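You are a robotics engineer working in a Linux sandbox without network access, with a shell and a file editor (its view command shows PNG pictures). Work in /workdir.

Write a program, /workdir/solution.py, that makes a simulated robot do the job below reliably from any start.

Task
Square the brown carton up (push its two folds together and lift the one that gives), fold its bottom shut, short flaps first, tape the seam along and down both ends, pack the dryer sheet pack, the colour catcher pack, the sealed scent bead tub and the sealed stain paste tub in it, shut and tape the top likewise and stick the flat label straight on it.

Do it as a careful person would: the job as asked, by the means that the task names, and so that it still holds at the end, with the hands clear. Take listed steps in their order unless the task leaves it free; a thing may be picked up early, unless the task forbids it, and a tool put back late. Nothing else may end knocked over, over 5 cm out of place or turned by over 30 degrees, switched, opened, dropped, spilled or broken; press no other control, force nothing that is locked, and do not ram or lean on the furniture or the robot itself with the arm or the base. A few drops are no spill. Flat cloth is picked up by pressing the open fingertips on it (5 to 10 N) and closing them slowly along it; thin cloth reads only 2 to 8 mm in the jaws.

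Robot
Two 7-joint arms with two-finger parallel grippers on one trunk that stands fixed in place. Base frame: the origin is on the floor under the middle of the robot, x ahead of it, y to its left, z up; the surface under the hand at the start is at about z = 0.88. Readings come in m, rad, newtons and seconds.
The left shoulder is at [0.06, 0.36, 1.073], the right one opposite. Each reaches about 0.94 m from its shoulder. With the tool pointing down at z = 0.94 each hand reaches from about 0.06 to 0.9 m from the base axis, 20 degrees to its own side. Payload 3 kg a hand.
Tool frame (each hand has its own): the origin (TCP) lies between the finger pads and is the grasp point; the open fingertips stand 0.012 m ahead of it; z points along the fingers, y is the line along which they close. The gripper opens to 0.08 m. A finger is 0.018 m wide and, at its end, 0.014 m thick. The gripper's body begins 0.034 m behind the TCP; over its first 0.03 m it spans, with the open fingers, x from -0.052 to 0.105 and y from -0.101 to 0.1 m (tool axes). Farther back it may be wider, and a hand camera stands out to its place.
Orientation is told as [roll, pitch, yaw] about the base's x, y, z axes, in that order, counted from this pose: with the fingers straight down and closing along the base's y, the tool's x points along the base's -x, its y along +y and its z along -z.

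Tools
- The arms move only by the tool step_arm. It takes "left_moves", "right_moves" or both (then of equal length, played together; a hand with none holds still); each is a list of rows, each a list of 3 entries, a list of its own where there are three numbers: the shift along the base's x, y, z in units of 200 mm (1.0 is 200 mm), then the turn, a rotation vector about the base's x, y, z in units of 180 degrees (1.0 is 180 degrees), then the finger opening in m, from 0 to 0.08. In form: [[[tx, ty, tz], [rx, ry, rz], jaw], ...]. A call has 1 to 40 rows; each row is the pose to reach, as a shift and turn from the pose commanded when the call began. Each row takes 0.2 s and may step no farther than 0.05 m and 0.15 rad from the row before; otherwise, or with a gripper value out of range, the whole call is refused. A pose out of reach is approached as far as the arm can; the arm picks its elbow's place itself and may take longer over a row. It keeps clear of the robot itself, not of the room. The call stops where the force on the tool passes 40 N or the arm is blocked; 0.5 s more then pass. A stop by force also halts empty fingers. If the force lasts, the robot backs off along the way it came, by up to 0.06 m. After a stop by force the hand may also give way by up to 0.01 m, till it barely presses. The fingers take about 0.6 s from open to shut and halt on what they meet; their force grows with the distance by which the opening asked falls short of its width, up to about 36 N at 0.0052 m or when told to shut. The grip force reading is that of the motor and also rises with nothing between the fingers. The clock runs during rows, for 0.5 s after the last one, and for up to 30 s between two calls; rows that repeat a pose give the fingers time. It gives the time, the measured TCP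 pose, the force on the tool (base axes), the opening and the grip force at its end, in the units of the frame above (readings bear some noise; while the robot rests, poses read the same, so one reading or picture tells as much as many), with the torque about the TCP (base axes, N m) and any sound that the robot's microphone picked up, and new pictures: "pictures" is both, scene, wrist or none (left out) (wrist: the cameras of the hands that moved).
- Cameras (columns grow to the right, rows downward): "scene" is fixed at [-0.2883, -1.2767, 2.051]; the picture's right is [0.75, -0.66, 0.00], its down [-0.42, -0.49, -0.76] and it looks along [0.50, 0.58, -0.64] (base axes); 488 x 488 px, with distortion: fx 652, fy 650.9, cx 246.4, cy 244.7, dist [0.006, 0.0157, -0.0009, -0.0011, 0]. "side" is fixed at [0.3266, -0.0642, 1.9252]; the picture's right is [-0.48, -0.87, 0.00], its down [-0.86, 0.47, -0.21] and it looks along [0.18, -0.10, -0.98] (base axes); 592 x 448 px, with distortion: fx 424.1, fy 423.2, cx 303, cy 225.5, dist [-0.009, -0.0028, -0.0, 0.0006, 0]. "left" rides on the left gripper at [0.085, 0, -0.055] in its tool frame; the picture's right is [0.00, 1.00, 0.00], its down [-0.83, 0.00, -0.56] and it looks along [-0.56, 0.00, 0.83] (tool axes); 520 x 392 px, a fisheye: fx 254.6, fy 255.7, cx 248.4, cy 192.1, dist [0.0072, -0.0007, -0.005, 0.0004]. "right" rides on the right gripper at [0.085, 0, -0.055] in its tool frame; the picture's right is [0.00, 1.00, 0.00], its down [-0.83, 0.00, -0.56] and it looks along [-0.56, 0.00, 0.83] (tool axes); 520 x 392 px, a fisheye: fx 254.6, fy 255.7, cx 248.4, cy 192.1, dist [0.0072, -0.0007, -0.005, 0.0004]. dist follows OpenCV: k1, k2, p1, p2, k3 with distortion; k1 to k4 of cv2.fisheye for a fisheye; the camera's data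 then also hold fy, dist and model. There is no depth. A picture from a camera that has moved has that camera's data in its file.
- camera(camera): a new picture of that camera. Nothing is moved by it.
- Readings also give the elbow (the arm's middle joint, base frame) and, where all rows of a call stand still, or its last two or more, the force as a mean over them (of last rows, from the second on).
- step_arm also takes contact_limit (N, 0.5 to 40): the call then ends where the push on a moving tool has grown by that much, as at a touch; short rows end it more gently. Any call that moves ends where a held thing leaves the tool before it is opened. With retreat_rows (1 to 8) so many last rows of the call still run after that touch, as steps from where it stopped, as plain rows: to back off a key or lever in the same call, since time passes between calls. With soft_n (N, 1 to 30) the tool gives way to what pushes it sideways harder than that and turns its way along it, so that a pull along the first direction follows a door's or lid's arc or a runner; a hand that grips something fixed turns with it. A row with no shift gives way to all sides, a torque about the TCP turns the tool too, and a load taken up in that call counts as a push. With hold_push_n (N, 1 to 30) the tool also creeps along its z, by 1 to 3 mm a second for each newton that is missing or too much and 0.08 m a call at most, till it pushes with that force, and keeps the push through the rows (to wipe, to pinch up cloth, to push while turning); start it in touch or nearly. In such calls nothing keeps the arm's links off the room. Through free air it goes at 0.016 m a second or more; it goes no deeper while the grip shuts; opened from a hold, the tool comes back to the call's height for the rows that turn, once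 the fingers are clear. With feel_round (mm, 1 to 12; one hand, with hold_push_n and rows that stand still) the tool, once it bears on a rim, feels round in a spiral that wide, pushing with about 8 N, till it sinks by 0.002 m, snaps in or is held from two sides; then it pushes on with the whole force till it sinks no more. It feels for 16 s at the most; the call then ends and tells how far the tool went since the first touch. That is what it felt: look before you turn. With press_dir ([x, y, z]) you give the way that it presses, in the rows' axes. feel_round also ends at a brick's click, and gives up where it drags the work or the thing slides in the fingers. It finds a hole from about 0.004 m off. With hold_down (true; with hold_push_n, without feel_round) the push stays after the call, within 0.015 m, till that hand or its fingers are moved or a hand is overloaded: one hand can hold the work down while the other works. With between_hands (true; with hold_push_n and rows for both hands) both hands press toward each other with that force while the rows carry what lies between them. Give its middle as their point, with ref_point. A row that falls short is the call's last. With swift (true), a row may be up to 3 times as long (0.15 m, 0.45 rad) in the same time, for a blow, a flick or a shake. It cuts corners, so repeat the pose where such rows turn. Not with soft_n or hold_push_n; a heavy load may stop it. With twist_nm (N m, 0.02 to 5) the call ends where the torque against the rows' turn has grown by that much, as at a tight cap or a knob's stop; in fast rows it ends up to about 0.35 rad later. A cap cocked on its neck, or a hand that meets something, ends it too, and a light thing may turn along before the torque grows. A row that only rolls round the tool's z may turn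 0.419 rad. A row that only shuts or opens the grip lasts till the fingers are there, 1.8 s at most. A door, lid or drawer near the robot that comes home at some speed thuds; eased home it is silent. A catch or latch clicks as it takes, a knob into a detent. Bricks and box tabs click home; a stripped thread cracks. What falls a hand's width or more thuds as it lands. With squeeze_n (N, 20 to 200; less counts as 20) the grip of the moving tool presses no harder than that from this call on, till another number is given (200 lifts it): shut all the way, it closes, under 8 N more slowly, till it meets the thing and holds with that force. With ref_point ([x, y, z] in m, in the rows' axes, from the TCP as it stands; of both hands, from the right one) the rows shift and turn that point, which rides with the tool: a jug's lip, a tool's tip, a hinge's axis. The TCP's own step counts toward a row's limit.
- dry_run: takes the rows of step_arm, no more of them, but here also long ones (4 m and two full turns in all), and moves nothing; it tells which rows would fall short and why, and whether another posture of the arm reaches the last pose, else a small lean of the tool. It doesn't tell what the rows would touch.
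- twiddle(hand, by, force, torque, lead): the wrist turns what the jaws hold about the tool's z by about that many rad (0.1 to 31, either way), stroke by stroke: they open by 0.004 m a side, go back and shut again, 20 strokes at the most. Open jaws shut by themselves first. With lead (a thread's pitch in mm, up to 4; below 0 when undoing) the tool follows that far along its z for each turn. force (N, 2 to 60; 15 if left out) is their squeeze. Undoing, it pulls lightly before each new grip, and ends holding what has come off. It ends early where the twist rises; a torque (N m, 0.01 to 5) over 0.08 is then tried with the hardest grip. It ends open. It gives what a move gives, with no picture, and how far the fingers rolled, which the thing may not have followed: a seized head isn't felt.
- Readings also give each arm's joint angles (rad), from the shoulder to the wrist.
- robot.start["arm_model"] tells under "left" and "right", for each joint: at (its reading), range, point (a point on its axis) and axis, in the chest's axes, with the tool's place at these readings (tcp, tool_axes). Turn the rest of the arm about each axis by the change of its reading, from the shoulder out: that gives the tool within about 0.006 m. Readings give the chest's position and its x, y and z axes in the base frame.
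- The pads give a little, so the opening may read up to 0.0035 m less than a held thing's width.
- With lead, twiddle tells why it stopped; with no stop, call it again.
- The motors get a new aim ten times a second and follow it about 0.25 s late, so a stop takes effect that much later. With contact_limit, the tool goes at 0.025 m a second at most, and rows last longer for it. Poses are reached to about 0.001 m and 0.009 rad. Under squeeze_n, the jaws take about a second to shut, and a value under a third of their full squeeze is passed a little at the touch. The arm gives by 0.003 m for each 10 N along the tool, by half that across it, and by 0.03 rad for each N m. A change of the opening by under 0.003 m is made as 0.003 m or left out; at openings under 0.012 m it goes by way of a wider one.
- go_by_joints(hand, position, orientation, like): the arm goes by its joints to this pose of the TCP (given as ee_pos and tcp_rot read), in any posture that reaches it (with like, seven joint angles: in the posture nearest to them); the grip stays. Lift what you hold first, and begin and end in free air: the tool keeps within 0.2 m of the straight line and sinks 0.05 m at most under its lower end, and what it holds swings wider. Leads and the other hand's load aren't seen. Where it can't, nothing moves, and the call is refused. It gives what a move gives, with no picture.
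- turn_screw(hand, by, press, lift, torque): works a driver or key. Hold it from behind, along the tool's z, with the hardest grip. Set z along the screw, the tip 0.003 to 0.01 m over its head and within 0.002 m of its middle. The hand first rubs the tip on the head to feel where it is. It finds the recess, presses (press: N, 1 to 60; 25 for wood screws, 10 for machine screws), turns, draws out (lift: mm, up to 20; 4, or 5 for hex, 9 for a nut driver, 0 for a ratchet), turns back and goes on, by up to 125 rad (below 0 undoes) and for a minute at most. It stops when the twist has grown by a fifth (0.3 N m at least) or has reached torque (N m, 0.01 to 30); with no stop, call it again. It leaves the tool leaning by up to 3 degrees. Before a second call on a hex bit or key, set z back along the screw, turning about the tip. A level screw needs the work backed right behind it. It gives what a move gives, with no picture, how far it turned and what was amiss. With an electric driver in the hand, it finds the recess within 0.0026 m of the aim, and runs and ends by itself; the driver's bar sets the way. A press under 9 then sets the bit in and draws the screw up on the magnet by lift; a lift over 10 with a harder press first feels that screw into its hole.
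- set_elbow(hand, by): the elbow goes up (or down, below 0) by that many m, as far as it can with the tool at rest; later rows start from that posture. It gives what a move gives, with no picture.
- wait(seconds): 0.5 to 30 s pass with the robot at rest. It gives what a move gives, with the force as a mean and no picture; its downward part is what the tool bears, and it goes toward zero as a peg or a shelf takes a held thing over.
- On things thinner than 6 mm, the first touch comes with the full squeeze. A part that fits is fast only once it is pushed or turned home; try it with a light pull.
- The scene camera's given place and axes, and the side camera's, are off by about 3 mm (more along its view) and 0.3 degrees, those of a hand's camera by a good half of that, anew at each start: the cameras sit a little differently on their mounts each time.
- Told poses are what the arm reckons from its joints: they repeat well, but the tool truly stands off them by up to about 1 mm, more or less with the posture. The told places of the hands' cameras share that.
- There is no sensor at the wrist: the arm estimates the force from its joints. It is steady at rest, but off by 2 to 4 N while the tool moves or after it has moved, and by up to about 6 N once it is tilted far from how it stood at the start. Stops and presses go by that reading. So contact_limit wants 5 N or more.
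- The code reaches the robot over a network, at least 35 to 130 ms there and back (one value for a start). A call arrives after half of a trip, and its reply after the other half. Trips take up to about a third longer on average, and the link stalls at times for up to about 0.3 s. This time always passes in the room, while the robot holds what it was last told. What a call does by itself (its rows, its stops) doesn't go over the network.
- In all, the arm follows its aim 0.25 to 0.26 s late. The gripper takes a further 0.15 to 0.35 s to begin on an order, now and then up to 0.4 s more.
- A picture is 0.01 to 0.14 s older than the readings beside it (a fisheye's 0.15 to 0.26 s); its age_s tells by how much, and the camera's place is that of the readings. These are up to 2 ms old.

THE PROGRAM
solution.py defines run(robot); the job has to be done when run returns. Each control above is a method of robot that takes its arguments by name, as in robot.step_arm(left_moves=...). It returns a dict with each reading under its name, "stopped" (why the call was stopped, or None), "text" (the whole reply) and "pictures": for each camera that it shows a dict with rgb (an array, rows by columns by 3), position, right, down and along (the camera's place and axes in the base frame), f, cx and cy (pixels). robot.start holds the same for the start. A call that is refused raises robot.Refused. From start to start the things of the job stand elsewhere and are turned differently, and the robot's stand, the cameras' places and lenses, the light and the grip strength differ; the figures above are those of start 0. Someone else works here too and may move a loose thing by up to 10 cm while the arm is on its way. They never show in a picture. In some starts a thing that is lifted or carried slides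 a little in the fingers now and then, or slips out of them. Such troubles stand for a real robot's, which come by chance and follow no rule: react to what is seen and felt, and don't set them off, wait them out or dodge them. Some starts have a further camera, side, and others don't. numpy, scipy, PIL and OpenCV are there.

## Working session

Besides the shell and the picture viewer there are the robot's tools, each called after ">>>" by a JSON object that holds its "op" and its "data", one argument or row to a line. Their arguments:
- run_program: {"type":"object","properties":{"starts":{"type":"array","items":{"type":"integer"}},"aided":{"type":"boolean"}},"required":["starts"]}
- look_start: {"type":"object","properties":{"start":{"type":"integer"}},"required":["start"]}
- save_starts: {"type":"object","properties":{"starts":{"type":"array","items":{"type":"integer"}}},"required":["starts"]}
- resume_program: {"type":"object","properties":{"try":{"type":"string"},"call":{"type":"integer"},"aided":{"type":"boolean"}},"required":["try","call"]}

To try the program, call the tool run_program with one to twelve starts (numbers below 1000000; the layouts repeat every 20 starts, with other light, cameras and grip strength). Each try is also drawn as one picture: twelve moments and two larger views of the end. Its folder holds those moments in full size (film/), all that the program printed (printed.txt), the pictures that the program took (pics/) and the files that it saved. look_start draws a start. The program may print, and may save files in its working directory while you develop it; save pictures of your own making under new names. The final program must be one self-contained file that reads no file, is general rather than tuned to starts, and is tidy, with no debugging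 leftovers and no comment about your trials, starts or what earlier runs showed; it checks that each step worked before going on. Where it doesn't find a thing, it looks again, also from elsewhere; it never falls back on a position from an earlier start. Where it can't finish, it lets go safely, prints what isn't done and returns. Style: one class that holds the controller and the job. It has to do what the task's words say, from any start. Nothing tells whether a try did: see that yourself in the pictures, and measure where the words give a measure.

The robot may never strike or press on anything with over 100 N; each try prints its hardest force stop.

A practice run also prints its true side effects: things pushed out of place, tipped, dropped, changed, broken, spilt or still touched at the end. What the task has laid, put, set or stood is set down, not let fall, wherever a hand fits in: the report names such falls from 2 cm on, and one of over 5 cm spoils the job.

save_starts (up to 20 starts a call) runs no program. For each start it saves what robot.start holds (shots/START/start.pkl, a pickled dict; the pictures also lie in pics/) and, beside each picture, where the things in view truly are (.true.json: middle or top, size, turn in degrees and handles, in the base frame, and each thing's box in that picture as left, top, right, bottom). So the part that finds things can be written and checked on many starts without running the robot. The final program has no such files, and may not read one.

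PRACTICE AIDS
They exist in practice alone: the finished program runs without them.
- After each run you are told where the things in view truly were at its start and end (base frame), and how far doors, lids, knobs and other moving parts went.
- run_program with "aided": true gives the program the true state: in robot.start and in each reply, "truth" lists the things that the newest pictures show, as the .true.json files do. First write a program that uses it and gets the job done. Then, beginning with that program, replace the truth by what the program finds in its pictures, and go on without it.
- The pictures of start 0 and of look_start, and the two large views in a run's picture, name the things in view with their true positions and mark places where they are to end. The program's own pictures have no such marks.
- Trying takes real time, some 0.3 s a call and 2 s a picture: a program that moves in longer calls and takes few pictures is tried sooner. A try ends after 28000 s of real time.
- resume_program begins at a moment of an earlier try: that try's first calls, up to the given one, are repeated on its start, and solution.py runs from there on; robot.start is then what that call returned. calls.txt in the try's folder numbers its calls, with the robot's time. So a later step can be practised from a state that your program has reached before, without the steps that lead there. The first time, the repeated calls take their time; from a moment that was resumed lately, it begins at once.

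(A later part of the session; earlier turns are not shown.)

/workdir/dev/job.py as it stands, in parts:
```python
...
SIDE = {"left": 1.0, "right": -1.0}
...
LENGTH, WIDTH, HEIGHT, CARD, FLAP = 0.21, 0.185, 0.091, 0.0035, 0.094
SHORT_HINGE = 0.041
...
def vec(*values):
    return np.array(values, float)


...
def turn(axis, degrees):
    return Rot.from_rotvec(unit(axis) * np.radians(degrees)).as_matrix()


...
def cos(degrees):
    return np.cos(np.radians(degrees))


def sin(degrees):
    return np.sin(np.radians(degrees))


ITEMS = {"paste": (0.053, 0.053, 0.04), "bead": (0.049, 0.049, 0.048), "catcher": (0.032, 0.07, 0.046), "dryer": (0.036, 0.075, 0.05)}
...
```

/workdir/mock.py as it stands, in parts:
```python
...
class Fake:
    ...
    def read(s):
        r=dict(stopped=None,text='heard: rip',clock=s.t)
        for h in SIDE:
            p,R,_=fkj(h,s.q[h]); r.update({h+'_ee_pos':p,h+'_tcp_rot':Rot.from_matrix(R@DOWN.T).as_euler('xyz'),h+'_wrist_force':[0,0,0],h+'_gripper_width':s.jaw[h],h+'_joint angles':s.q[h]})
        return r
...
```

View /workdir/v/m1.png

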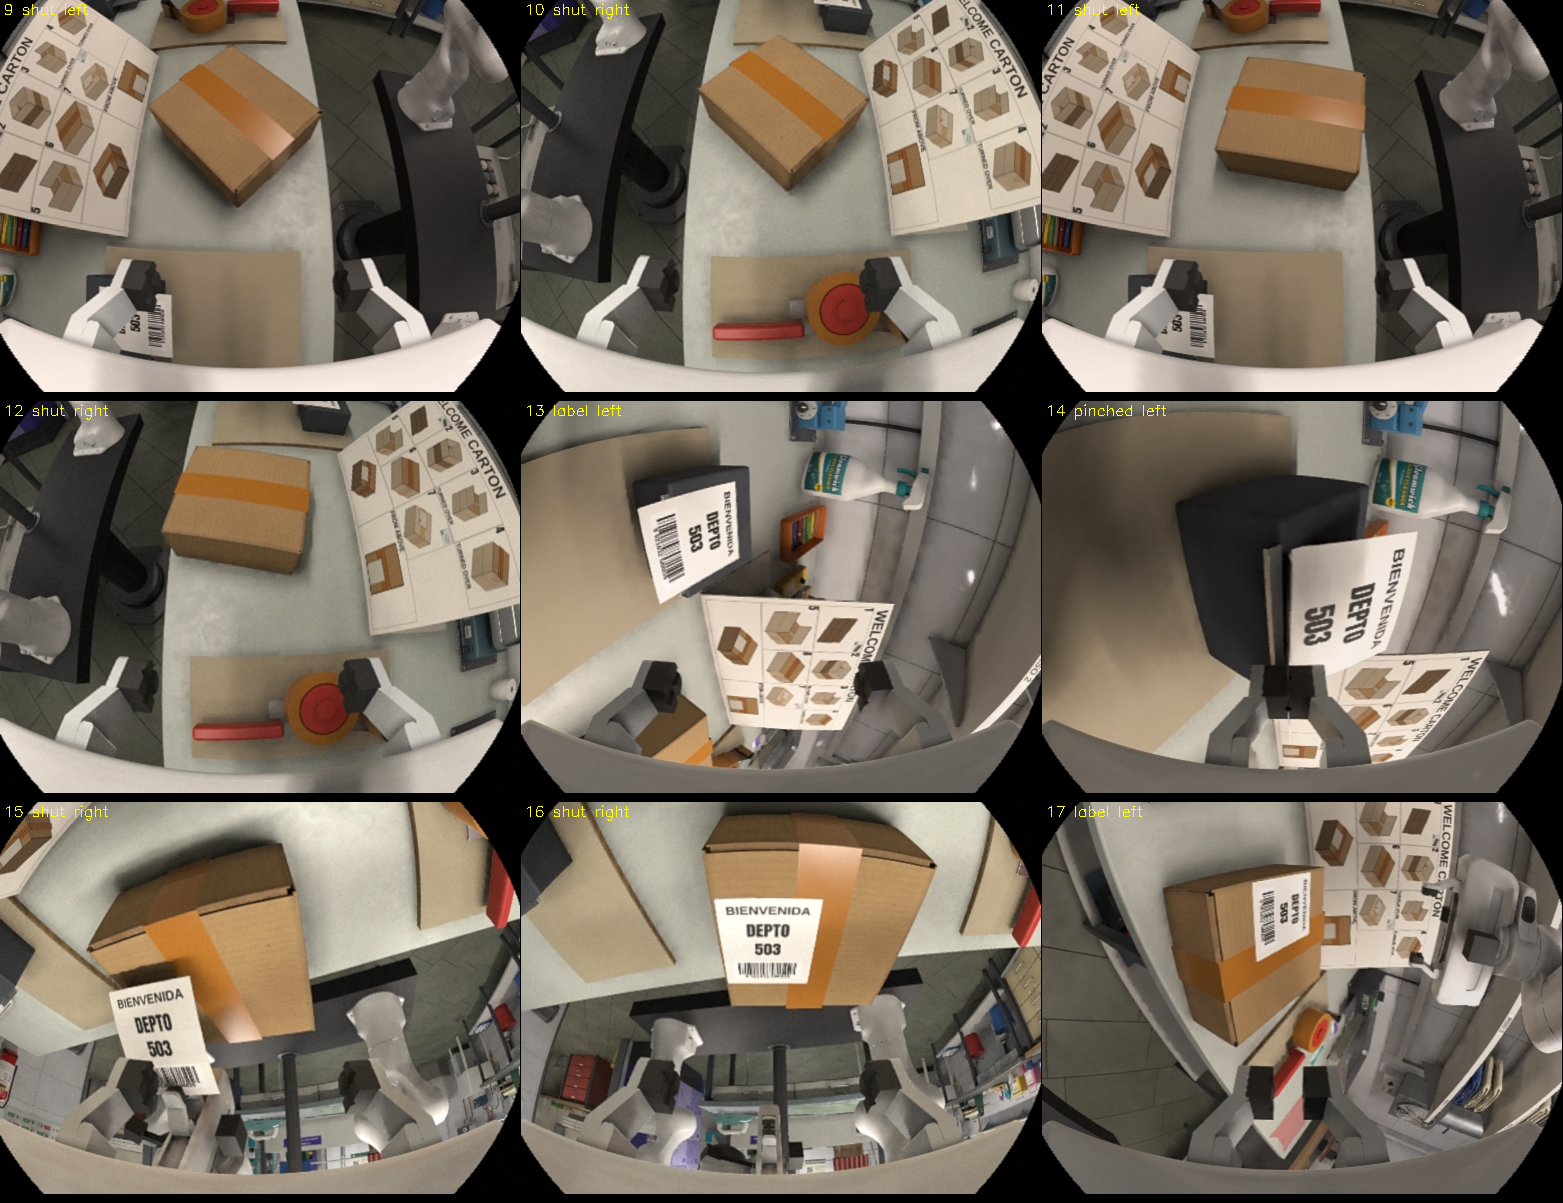

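View /workdir/v/m.png

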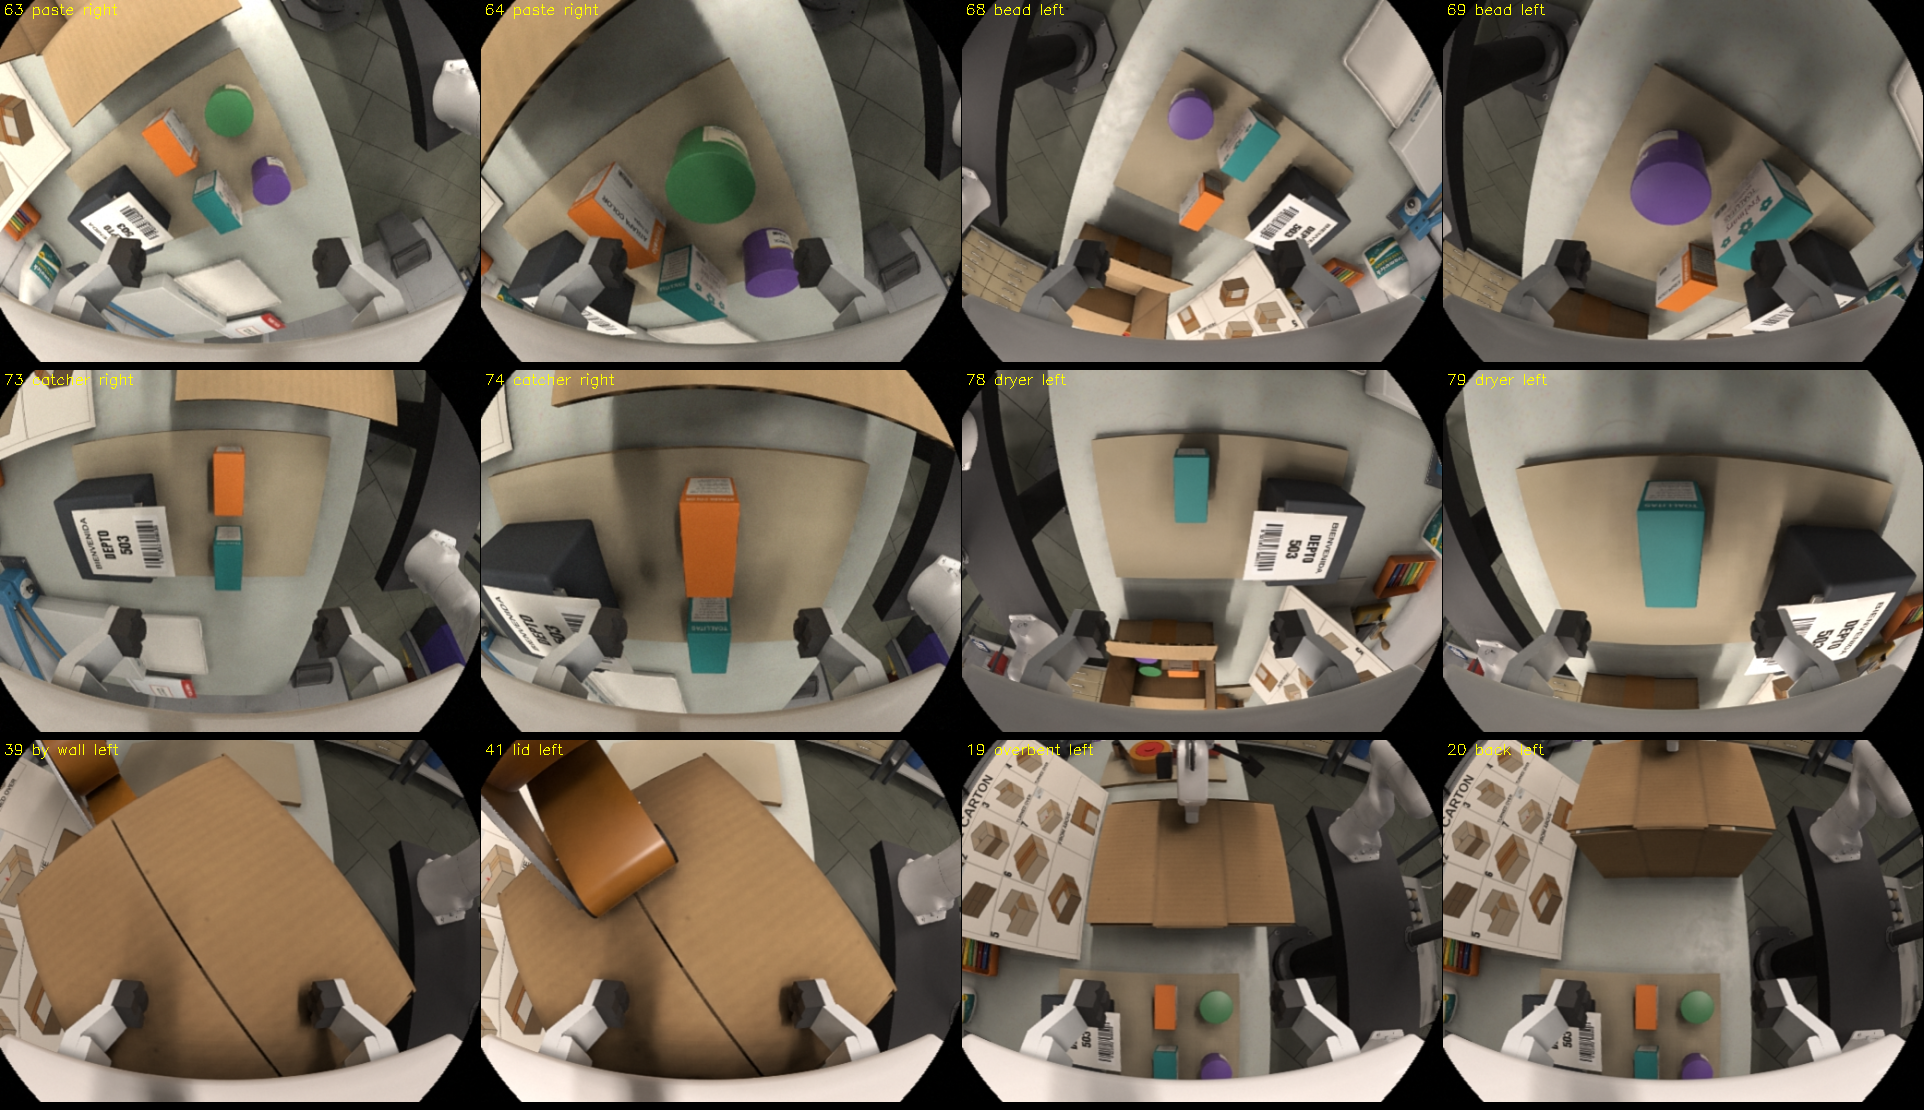

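```bash
cd /workdir; cat > dev/vision.py <<'E'
from job import *

# hue (degrees in the plane of log red/green and log green/blue), its tolerance, least saturation
COLOURS = {"card": (58, 24, 0.26), "tape": (62, 16, 0.66), "red": (0, 22, 0.45), "paste": (148, 25, 0.17),
           "bead": (-64, 25, 0.25), "catcher": (48, 16, 0.62), "dryer": (180, 16, 0.3)}
SQUARE = np.array([[1, -1], [1, 1], [-1, 1], [-1, -1]])


def project(picture, points):
    x, y, z = ((points - picture["position"]) @ picture[axis] for axis in ("right", "down", "along"))
    radius = np.hypot(x, y) + 1e-12
    angle = np.minimum(np.arctan2(radius, z), 1.5)
    scale = angle * np.polyval([*picture["dist"][::-1], 1], angle ** 2) / radius
    return np.stack([picture["f"] * scale * x + picture["cx"], picture["fy"] * scale * y + picture["cy"]], -1)


def paint(picture, layers):
    canvas = np.zeros(picture["rgb"].shape[:2], np.float32)
    steps = np.linspace(0, 1, 10, endpoint=False)[:, None]
    for weight, faces in layers:
        faces = np.asarray(faces)[:, :, None]
        outlines = project(picture, faces + steps * (np.roll(faces, -1, 1) - faces))
        for outline in np.round(16 * outlines).astype(np.int32):
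            cv2.fillPoly(canvas, [outline.reshape(-1, 2)], weight, shift=4)
    return canvas


def rectangle(middle, yaw, size):
    return middle + SQUARE * size[:2] / 2 @ turn(Z, yaw).T[:2]


def disc(middle, diameter):
    angles = np.arange(0, 360, 15)
    return middle + diameter / 2 * np.column_stack([cos(angles), sin(angles), 0 * angles])


def skirt(top, drop):
    return np.stack([top, np.roll(top, -1, 0), np.roll(top, -1, 0) + drop, top + drop], 1)


def block(top, drop):
    return np.array([top, top + drop, *skirt(top, drop)])


def chroma(rgb):
    return -np.diff(np.log(rgb + 2.0), axis=-1)


def neutral(rgb):
    pixels = cv2.blur(rgb, (5, 5))[::4, ::4].reshape(-1, 3)
    tints, tint = chroma(pixels[(pixels.min(1) > 40) & (pixels.max(1) < 240)]), np.zeros(2)
    for reach in (0.25, 0.15, 0.1, 0.1, 0.1):
        tint = np.median(tints[np.linalg.norm(tints - tint, axis=1) < reach], 0)
    return tint


def evidence(view, colour):
    if colour in COLOURS:
        hue, spread, least = COLOURS[colour]
        along, across = view["chroma"] @ vec(cos(hue), sin(hue)), view["chroma"] @ vec(-sin(hue), cos(hue))
        fits = np.minimum(along - least, along * np.tan(np.radians(spread)) - np.abs(across)) / 0.05
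        return (np.clip(fits, -1, 1) * np.clip((view["light"] - 12) / 20, 0, 1) * view["clear"]).astype(np.float32)


def develop(picture, pose, jaw, tint):
    p, R = pose
    hand = [block(rectangle(vec(-0.01, 0, -0.033), 0, (0.088, 0.21)), -0.06 * Z)]
    for side in (1, -1):
        hand.append(block(rectangle(vec(0, side * (jaw / 2 + 0.008), 0.014), 0, (0.023, 0.02)), -0.026 * Z))
        hand.append(block(rectangle(vec(0, side * (jaw / 2 + 0.016), -0.002), 0, (0.03, 0.028)), -0.035 * Z))
    rows, columns = np.indices(picture["rgb"].shape[:2])
    lens = np.hypot(columns - picture["cx"], rows - picture["cy"]) < 1.03 * picture["f"]
    smooth = cv2.GaussianBlur(picture["rgb"].astype(np.float32), (0, 0), 0.6)
    return dict(picture, chroma=chroma(smooth) - tint, light=smooth.max(2), clear=lens & (paint(picture, [(1, p + np.vstack(hand) @ R.T)]) == 0))


def fit(views, colour, shape, guesses, steps):
    maps = [(view, evidence(view, colour)) for view in views]

    def score(values):
        layers = shape(*values)
        return sum(np.vdot(paint(view, layers), seen) for view, seen in maps)

    best = np.array(max(guesses, key=score), float)
    top = score(best)
    moves = np.diag(steps)[np.nonzero(steps)]
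    moves = np.vstack([moves, moves[0] + moves[1], moves[0] - moves[1]])
    for scale in 0.5 ** np.arange(6):
        before = None
        while top != before:
            before = top
            for move in scale * np.vstack([moves, -moves]):
                tried = score(best + move)
                if tried > top:
                    best, top = best + move, tried
    inside, outside = [], []
    for view, seen in maps:
        drawn = (paint(view, shape(*best)) == 1).astype(np.uint8)
        near = np.ones((13, 13), np.uint8)
        inside.append(seen[(drawn > cv2.erode(drawn, near)) & (seen != 0)])
        outside.append(seen[(drawn < cv2.dilate(drawn, near)) & (seen != 0)])
    inside, outside = np.concatenate(inside), np.concatenate(outside)
    return best, inside.sum() / (2 * len(inside) + 20) - outside.sum() / (2 * len(outside) + 20)


def carton_faces(shear, below, flaps):
    rim = np.column_stack([SQUARE * (vec(WIDTH, LENGTH) / 2 + 0.8 * CARD), np.full(4, HEIGHT / 2)])
    angles = np.array(flaps, float)[:, None]
    leaves = FLAP * (cos(angles) * Z - sin(angles) * np.array([X, Y, -X, -Y]))
    faces = np.vstack([block(rim, -(HEIGHT + below) * Z), skirt(rim, leaves)])
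    return faces @ np.array([[cos(shear), sin(shear), 0], Y, Z])


def flat_faces(x, y, yaw):
    return [(1, block(rectangle(vec(x, y, 0.88 + 2 * CARD), yaw, (HEIGHT + 2 * FLAP, LENGTH + WIDTH)), -2 * CARD * Z))]
E
cat > /tmp/vt.py <<'E'
import pickle,glob,sys,time
sys.path[:0]=['/workdir','/workdir/dev']
from vision import *
np.set_printoptions(precision=1,suppress=True,linewidth=200)
def load(d):
    S=pickle.load(open(d+'/shots.pkl','rb')); tint={}
    for s in S:
        if s[1] in SIDE: tint.setdefault(s[1],neutral(s[2]['rgb']))
    return S,tint
def view(s,tint,jaw=.08): return develop(s[2],s[4][s[1]],jaw,tint[s[1]])
def show(items,name='v/m.png',cols=4,scale=1):
    ims=[]
    for v,col,layers in items:
        im=np.ascontiguousarray(v['rgb'][:,:,::-1]); e=evidence(v,col)
        em=cv2.cvtColor((127+127*e).astype(np.uint8),cv2.COLOR_GRAY2BGR)
        if layers is not None:
            c=paint(v,layers); edge=(c!=cv2.erode(c,np.ones((3,3))))
            im[edge]=(255,255,0); em[edge]=(0,0,255)
        ims+=[im,em]
    while len(ims)%cols: ims.append(0*ims[0])
    cv2.imwrite(name,cv2.resize(np.vstack([np.hstack(ims[i:i+cols]) for i in range(0,len(ims),cols)]),None,fx=scale,fy=scale))
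E
cat > /tmp/t1.py <<'E'
exec(open('/tmp/vt.py').read())
items=[]
for d in ('runs/062_start9','runs/063_start9'):
  S,tint=load(d); i=0
  while i<len(S):
    tag=S[i][0]
    if tag not in('open','ajar','shut','held','spread'): i+=1; continue
    g=[S[i]]+([S[i+1]] if S[i][1]=='left' and tag!='held' else []); i0=i; i+=len(g)
    T={}; [T.update(s[3]) for s in g]
    if 'brown carton' not in T: print(i0,'no truth'); continue
    b=T['brown carton']; yaw=(b['yaw']+90+90)%180-90; up=np.sign(b['centre'][2]-.97)
    c=vec(*b['centre'])+turn(Z,b['yaw'])@Y*(WIDTH+CARD)/2*up
    below=FLAP if up>0 else CARD/2
    fl={'open':(0,0,0,0),'ajar':(50,80,50,80),'shut':(90,)*4,'held':(90,)*4,'spread':(0,-74,0,-74)}[tag]
    def shape(x,y,yaw,sh,*f): return [(1,vec(x,y,.88+below+HEIGHT/2)+carton_faces(sh,below,f)@turn(Z,yaw).T)]
    V=[view(s,tint) for s in g]; t=time.time()
    st={'open':(2,4,4,4,4),'ajar':(2,4,0,4,0),'shut':(0,0,0,0,0),'held':(0,)*5,'spread':(0,4,4,4,4)}[tag]
    r,q=fit(V,'card',shape,[(c[0]+.02,c[1]-.02,yaw+8,0,*fl)],(.008,.008,4,*st))
    print(i0,tag,'%.2f'%q,1000*(r[:2]-c[:2]),'%.1f'%(r[2]-yaw),r[3:],'%.1fs'%(time.time()-t),' '.join('%s=%.0f'%(''.join(w[0] for w in k.split()[2:]),t['now']) for k,t in T.items() if 'now' in t and 'carton' in k))
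    if i0 in(24,33,37,60,91,102): items.append((V[0],'card',shape(*r)))
show(items)
E
python3 /tmp/t1.py
```

```text
24 open 0.71 [3. 1.] -0.5 [ 0.3  3.8 26.   0.9  6. ] 0.5s lbf=0 rbf=-0 lw=90 rw=90 bbf=0 fbf=0 ltf=0 rtf=-0
31 ajar 0.61 [0.5 2. ] -1.0 [ 1.  50.5 80.  47.8 80. ] 0.3s rw=90 lw=90 rbf=87 lbf=88 bbf=49 fbf=46 rtf=-0 ltf=0
33 ajar 0.67 [4. 0.] 0.0 [ 1.  58.2 80.  51.5 80. ] 0.2s lbf=88 bbf=51 lw=90 fbf=51 rbf=88 rw=90 bw=90 ltf=0
37 held 0.69 [-0.5 11. ] 0.0 [ 0. 90. 90. 90. 90.] 0.1s lbf=90 bbf=90 fbf=90 lw=90 rbf=90 bw=90 rw=90 ltf=0
42 shut 0.73 [4.  1.3] 0.5 [ 0. 90. 90. 90. 90.] 0.2s lbf=90 lw=90 bbf=90 rbf=90 bw=90 fbf=90 rw=90 ltf=0
44 shut 0.74 [3. 1.] 1.0 [ 0. 90. 90. 90. 90.] 0.2s rbf=90 rw=90 fbf=90 bbf=90 bw=90 lbf=90 lw=90 rtf=-0
48 held 0.67 [-2.  9.] 0.6 [ 0. 90. 90. 90. 90.] 0.1s rbf=90 fbf=90 bbf=90 rw=90 lbf=90 bw=90 lw=90 rtf=-0
53 shut 0.75 [3.5 2. ] 1.0 [ 0. 90. 90. 90. 90.] 0.1s rbf=90 rw=90 fbf=90 bbf=90 bw=90 lbf=90 lw=90 rtf=-0
55 shut 0.67 [0.5 3. ] -0.5 [ 0. 90. 90. 90. 90.] 0.2s rw=90 lw=90 rbf=90 lbf=90 bbf=90 fbf=90 rtf=-0 ltf=0
58 open 0.72 [4.  3.3] -0.5 [0.7 4.6 4.5 0.1 8.4] 0.3s rtf=-0 ltf=0 rw=90 lw=90 btf=1 ftf=-0
60 spread 0.52 [4. 4.] 0.0 [  0.    5.2 -70.8  -1.  -72.2] 0.2s rtf=-74 ltf=-74 rw=90 lw=90 btf=1 ftf=-0
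82 spread 0.53 [4.  3.5] 0.2 [  0.    4.2 -72.6  -0.5 -74.1] 0.2s rtf=-74 ltf=-74 rw=90 lw=90 btf=1 ftf=-0
84 open 0.73 [3. 4.] -1.0 [1.  3.8 7.  0.5 8.1] 0.4s rtf=2 ltf=0 rw=90 lw=90 btf=1 ftf=-0
91 ajar 0.65 [2. 4.] 1.0 [-0.4 51.  80.  46.8 80. ] 0.2s rtf=88 ltf=87 rw=90 lw=90 btf=49 ftf=46
93 ajar 0.73 [1. 4.] -0.5 [ 3.  54.8 80.  53.  80. ] 0.2s btf=51 rtf=88 ftf=50 rw=90 ltf=88
97 held 0.73 [-2. 11.] 0.2 [ 0. 90. 90. 90. 90.] 0.1s rtf=90 btf=90 ftf=90 rw=90 ltf=90 bw=90 bbf=90 fbf=90
102 shut 0.78 [1.8 4.3] 0.0 [ 0. 90. 90. 90. 90.] 0.1s rtf=90 btf=90 rw=90 ltf=90 ftf=90
0 shut 0.77 [1.8 4.3] 0.0 [ 0. 90. 90. 90. 90.] 0.1s ltf=90 ftf=90 lw=90 btf=90 rtf=90
4 held 0.73 [-1.2  9.5] 0.2 [ 0. 90. 90. 90. 90.] 0.1s ltf=90 ftf=90 btf=90 lw=90 rtf=90 lbf=90 bw=90 fbf=90
9 shut 0.78 [2.  4.3] 0.5 [ 0. 90. 90. 90. 90.] 0.1s ltf=90 ftf=90 lw=90 btf=90 rtf=90
11 shut 0.76 [1.2 3.5] -0.5 [ 0. 90. 90. 90. 90.] 0.2s ftf=90 btf=90 bw=90 ltf=90 rtf=90
15 shut 0.63 [ 1.  -1.2] 1.1 [ 0. 90. 90. 90. 90.] 0.1s ftf=90 ltf=90 btf=90 rtf=90 lw=90 rw=90 fbf=90 lbf=90 bw=90
16 shut 0.68 [2.5 0.3] -0.5 [ 0. 90. 90. 90. 90.] 0.1s rtf=90 ftf=90 btf=90 rw=90 ltf=90 lw=90 bw=90 fbf=90 bbf=90
```

View /workdir/v/m.png

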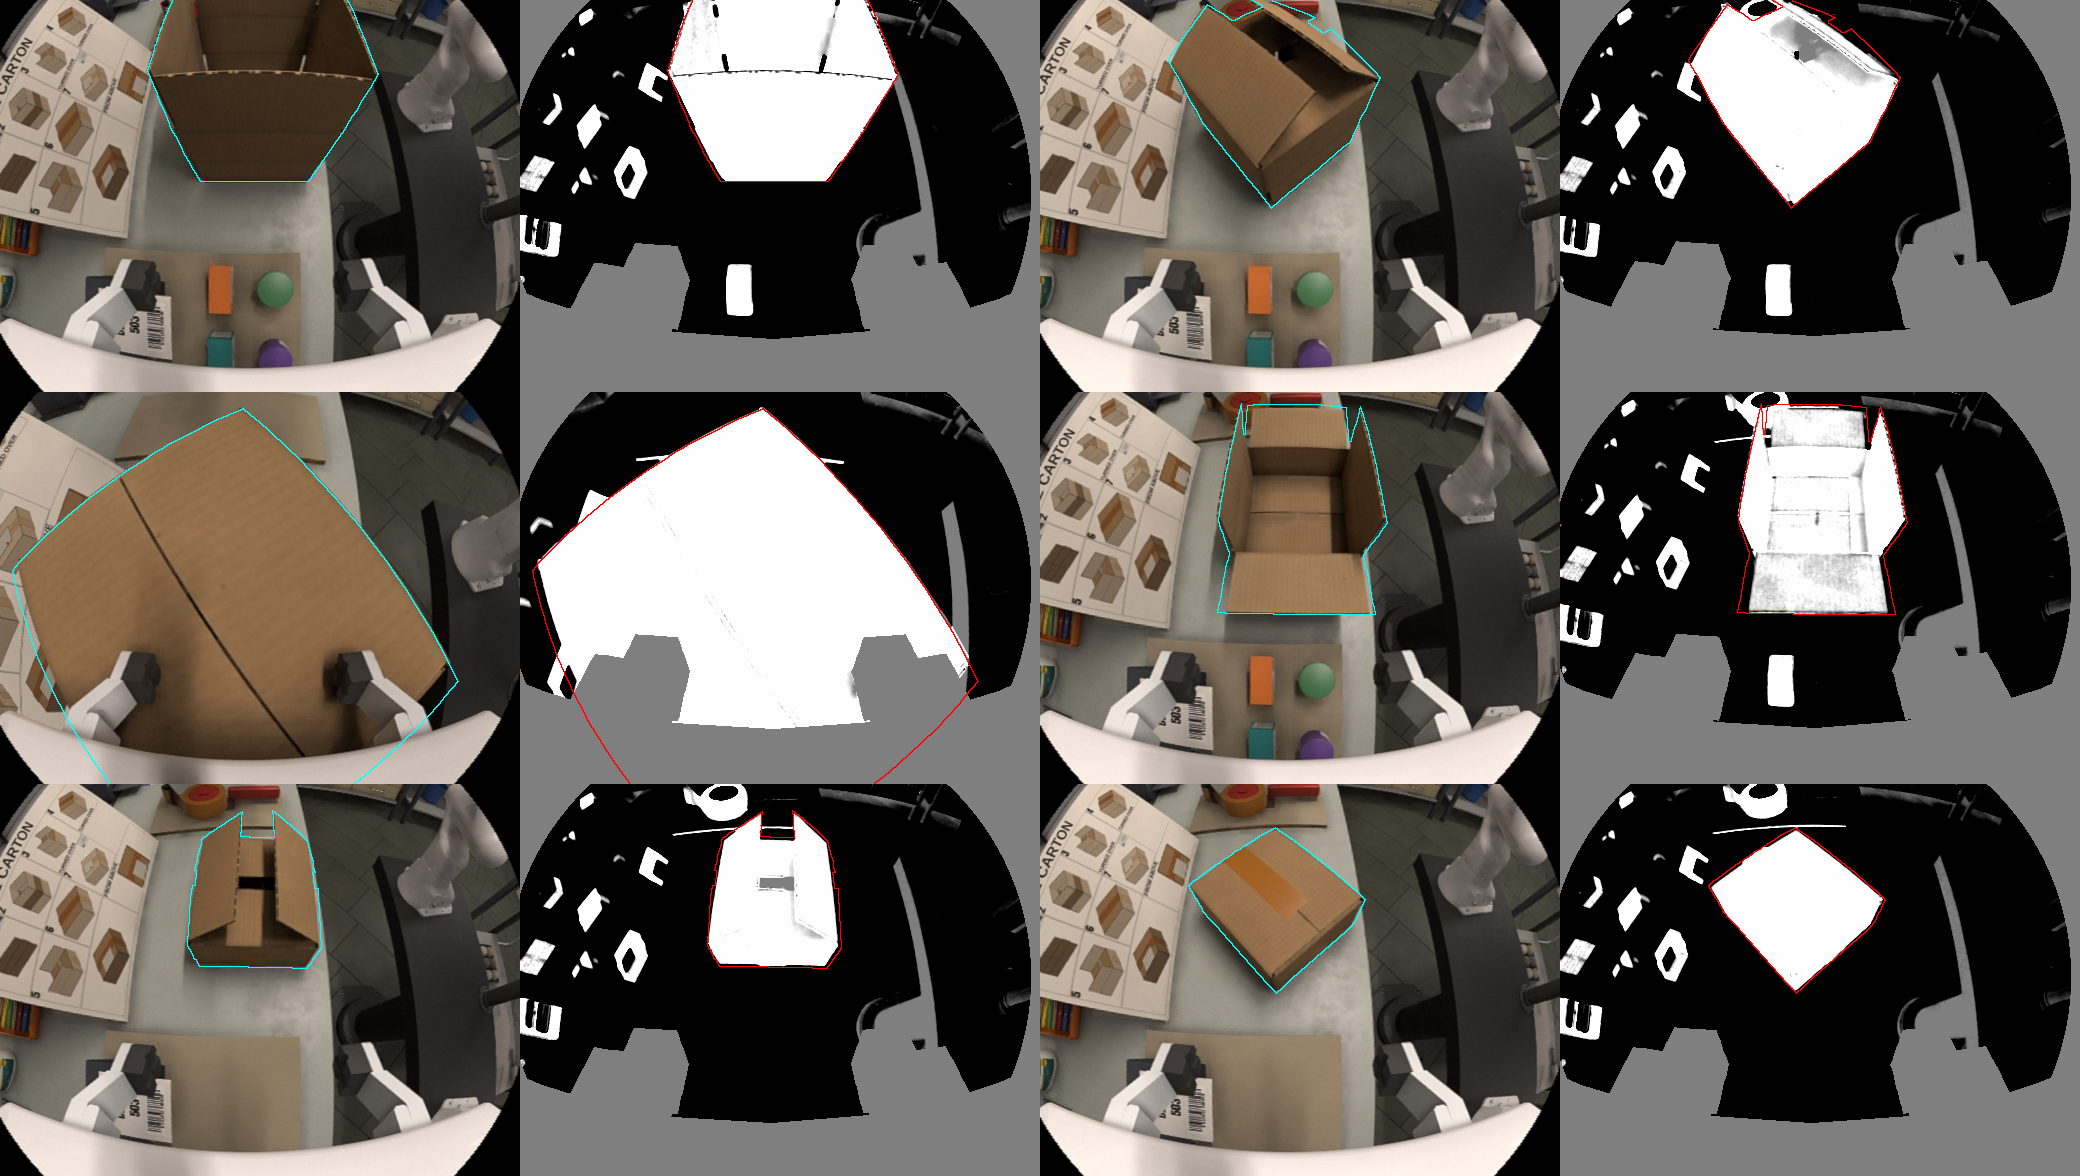

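```bash
cd /workdir; cat > /tmp/t2.py <<'E'
exec(open('/tmp/vt.py').read())
ims=[]
for d,i in (('062_start9',3),('062_start9',37),('064_start10',2),('064_start3',2),('064_start0',3),('064_start7',3)):
    S,tint=load('runs/'+d); s=S[i]; pic=s[2]; p,R=s[4][s[1]]
    row=[]
    for side,u0 in ((-1,85),(1,325)):
        im=cv2.resize(np.ascontiguousarray(pic['rgb'][245:330,u0:u0+90,::-1]),None,fx=5,fy=5,interpolation=cv2.INTER_CUBIC)
        im=(255*(im/255.)**.7).astype(np.uint8)
        B=block(rectangle(vec(0,side*.047,.012),0,(.018,.014)),-.018*Z)
        for f in B:
            uv=(project(pic,p+f@R.T)-[u0,245]+.5)*5
            cv2.polylines(im,[np.round(uv).astype(np.int32)],True,(255,255,0),1)
        row.append(im)
    ims.append(np.hstack(row))
cv2.imwrite('v/m.png',np.vstack([np.hstack(ims[i:i+2]) for i in range(0,6,2)]))
E
python3 /tmp/t2.py
```

```text
(no output)
```

View /workdir/v/m.png

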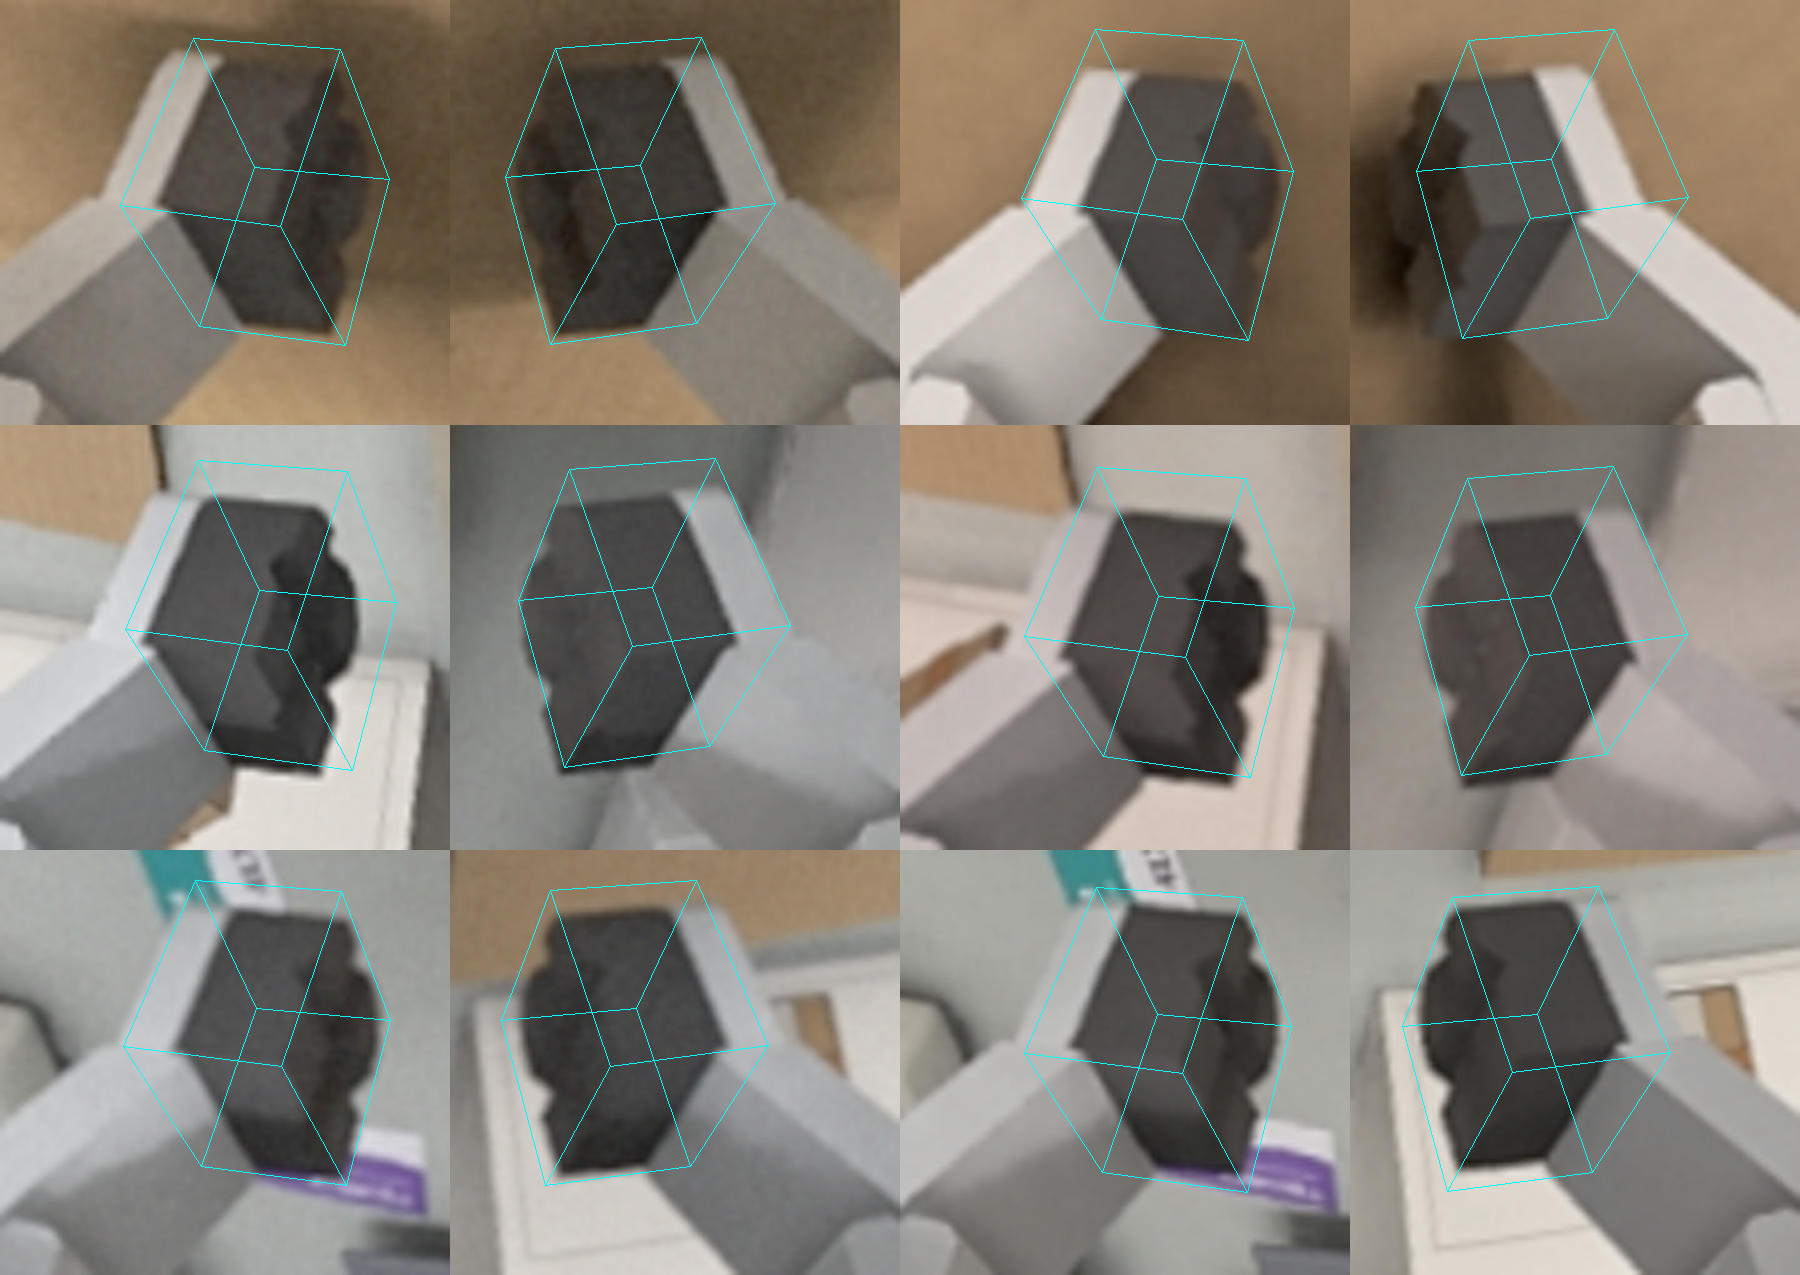

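```bash
cd /workdir; python3 - <<'E'
s=open('dev/vision.py').read()
s=s.replace('''        return (np.clip(fits, -1, 1) * np.clip((view["light"] - 12) / 20, 0, 1) * view["clear"]).astype(np.float32)
''','''        seen = np.clip(fits, -1, 1) * np.clip((view["light"] - 12) / 20, 0, 1)
    else:
        seen = np.clip((1 - view["light"] / (cv2.GaussianBlur(view["light"], (0, 0), 9) + 1)) / 0.2, -1, 1) * (1 if colour == "dark" else -1)
    return (cv2.GaussianBlur(seen, (0, 0), 1.5) * view["clear"]).astype(np.float32)
''')
s=s.replace('''def carton_faces(shear, below, flaps):''','''def strip(start, end, half):
    return np.array([start - half, start + half, end + half, end - half])


def carton_faces(shear, below, flaps):
    faces = list(block(rectangle(SHORT_HINGE * Z, 0, (WIDTH, LENGTH)), -(SHORT_HINGE + HEIGHT / 2 + below) * Z))
    for out, angle in zip((X, Y, -X, -Y), flaps):
        depth, span, top = (WIDTH, LENGTH, HEIGHT / 2) if out[0] else (LENGTH, WIDTH, SHORT_HINGE)
        hinge, side = (depth + CARD) / 2 * out + top * Z, np.cross(Z, out)
        faces.append(strip(hinge, hinge - (top + HEIGHT / 2 + below) * Z, span / 2 * side) + CARD / 2 * out)
        faces.append(strip(hinge, hinge + FLAP * (cos(angle) * Z - sin(angle) * out), (span / 2 - 0.002) * side) + CARD / 2 * abs(sin(angle)) * Z)
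    return np.array(faces) @ np.array([[cos(shear), sin(shear), 0], Y, Z])


def item_layers(name, x, y, yaw, floor=0.892):
    size = ITEMS[name]
    middle = vec(x, y, floor + size[2])
    top = disc(middle, size[0]) if size[0] == size[1] else rectangle(middle, yaw, size)
    return [(0.5, skirt(top, -size[2] * Z)), (1, [top])]


def old_carton_faces(shear, below, flaps):''')
s=s.replace('"card": (58, 24, 0.26)','"card": (58, 24, 0.245)')
open('dev/vision.py','w').write(s)
E
cat > /tmp/t3.py <<'E'
exec(open('/tmp/vt.py').read())
def pads(pose,dims):
    p,R=pose; hx,y0,y1,z0,z1=dims
    B=np.vstack([block(rectangle(vec(0,s*(y0+y1)/2,z1),0,(2*hx,y1-y0)),(z0-z1)*Z) for s in (1,-1)])
    return lambda *o:[(1,p+(B-o)@R.T)]
data=[]
for d in sorted(glob.glob('runs/064*')):
    S,tint=load(d)
    for i in (2,3): data.append((d,i,view(S[i],tint),S[i][4][S[i][1]]))
dims=np.array([.008,.0415,.0515,-.006,.010])
for it in range(3):
    O=[]
    for d,i,v,pose in data:
        r,q=fit([v],'dark',pads(pose,dims),[(0,0,0)],(.002,)*3); O.append(r)
        if it==2: print(d,i,1000*r,'%.2f'%q)
    O=np.array(O); print('mean',1000*O.mean(0),'sd',1000*O.std(0)); O-=O.mean(0)
    E=[evidence(v,'dark') for d,i,v,pose in data]
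    def sc(dims): return sum(np.vdot(paint(v,pads(pose,dims)(*o)),e) for (d,i,v,pose),o,e in zip(data,O,E))
    top=sc(dims)
    for st in (.001,.0005,.00025):
        for rep in range(3):
            for m in np.vstack([np.eye(5),-np.eye(5)]):
                t=sc(dims+st*m)
                if t>top: top=t; dims=dims+st*m
    print('dims',1000*dims)
show([(v,'dark',pads(pose,dims)(*o)) for (d,i,v,pose),o in list(zip(data,O))[:4]])
E
python3 /tmp/t3.py
```

```text
mean [0. 0. 0.] sd [0. 0. 0.]
dims [ 8.  41.5 51.5 -6.  10. ]
mean [0. 0. 0.] sd [0. 0. 0.]
dims [ 8.  41.5 51.5 -6.  10. ]
runs/064_start0 2 [0. 0. 0.] 0.00
runs/064_start0 3 [0. 0. 0.] 0.00
runs/064_start1 2 [0. 0. 0.] 0.00
runs/064_start1 3 [0. 0. 0.] 0.00
runs/064_start10 2 [0. 0. 0.] 0.00
runs/064_start10 3 [0. 0. 0.] 0.00
runs/064_start12 2 [0. 0. 0.] 0.00
runs/064_start12 3 [0. 0. 0.] 0.00
runs/064_start13 2 [0. 0. 0.] 0.00
runs/064_start13 3 [0. 0. 0.] 0.00
runs/064_start2 2 [0. 0. 0.] 0.00
runs/064_start2 3 [0. 0. 0.] 0.00
runs/064_start3 2 [0. 0. 0.] 0.00
runs/064_start3 3 [0. 0. 0.] 0.00
runs/064_start4 2 [0. 0. 0.] 0.00
runs/064_start4 3 [0. 0. 0.] 0.00
runs/064_start5 2 [0. 0. 0.] 0.00
runs/064_start5 3 [0. 0. 0.] 0.00
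runs/064_start6 2 [0. 0. 0.] 0.00
runs/064_start6 3 [0. 0. 0.] 0.00
runs/064_start7 2 [0. 0. 0.] 0.00
runs/064_start7 3 [0. 0. 0.] 0.00
runs/064_start8 2 [0. 0. 0.] 0.00
runs/064_start8 3 [0. 0. 0.] 0.00
mean [0. 0. 0.] sd [0. 0. 0.]
dims [ 8.  41.5 51.5 -6.  10. ]
```

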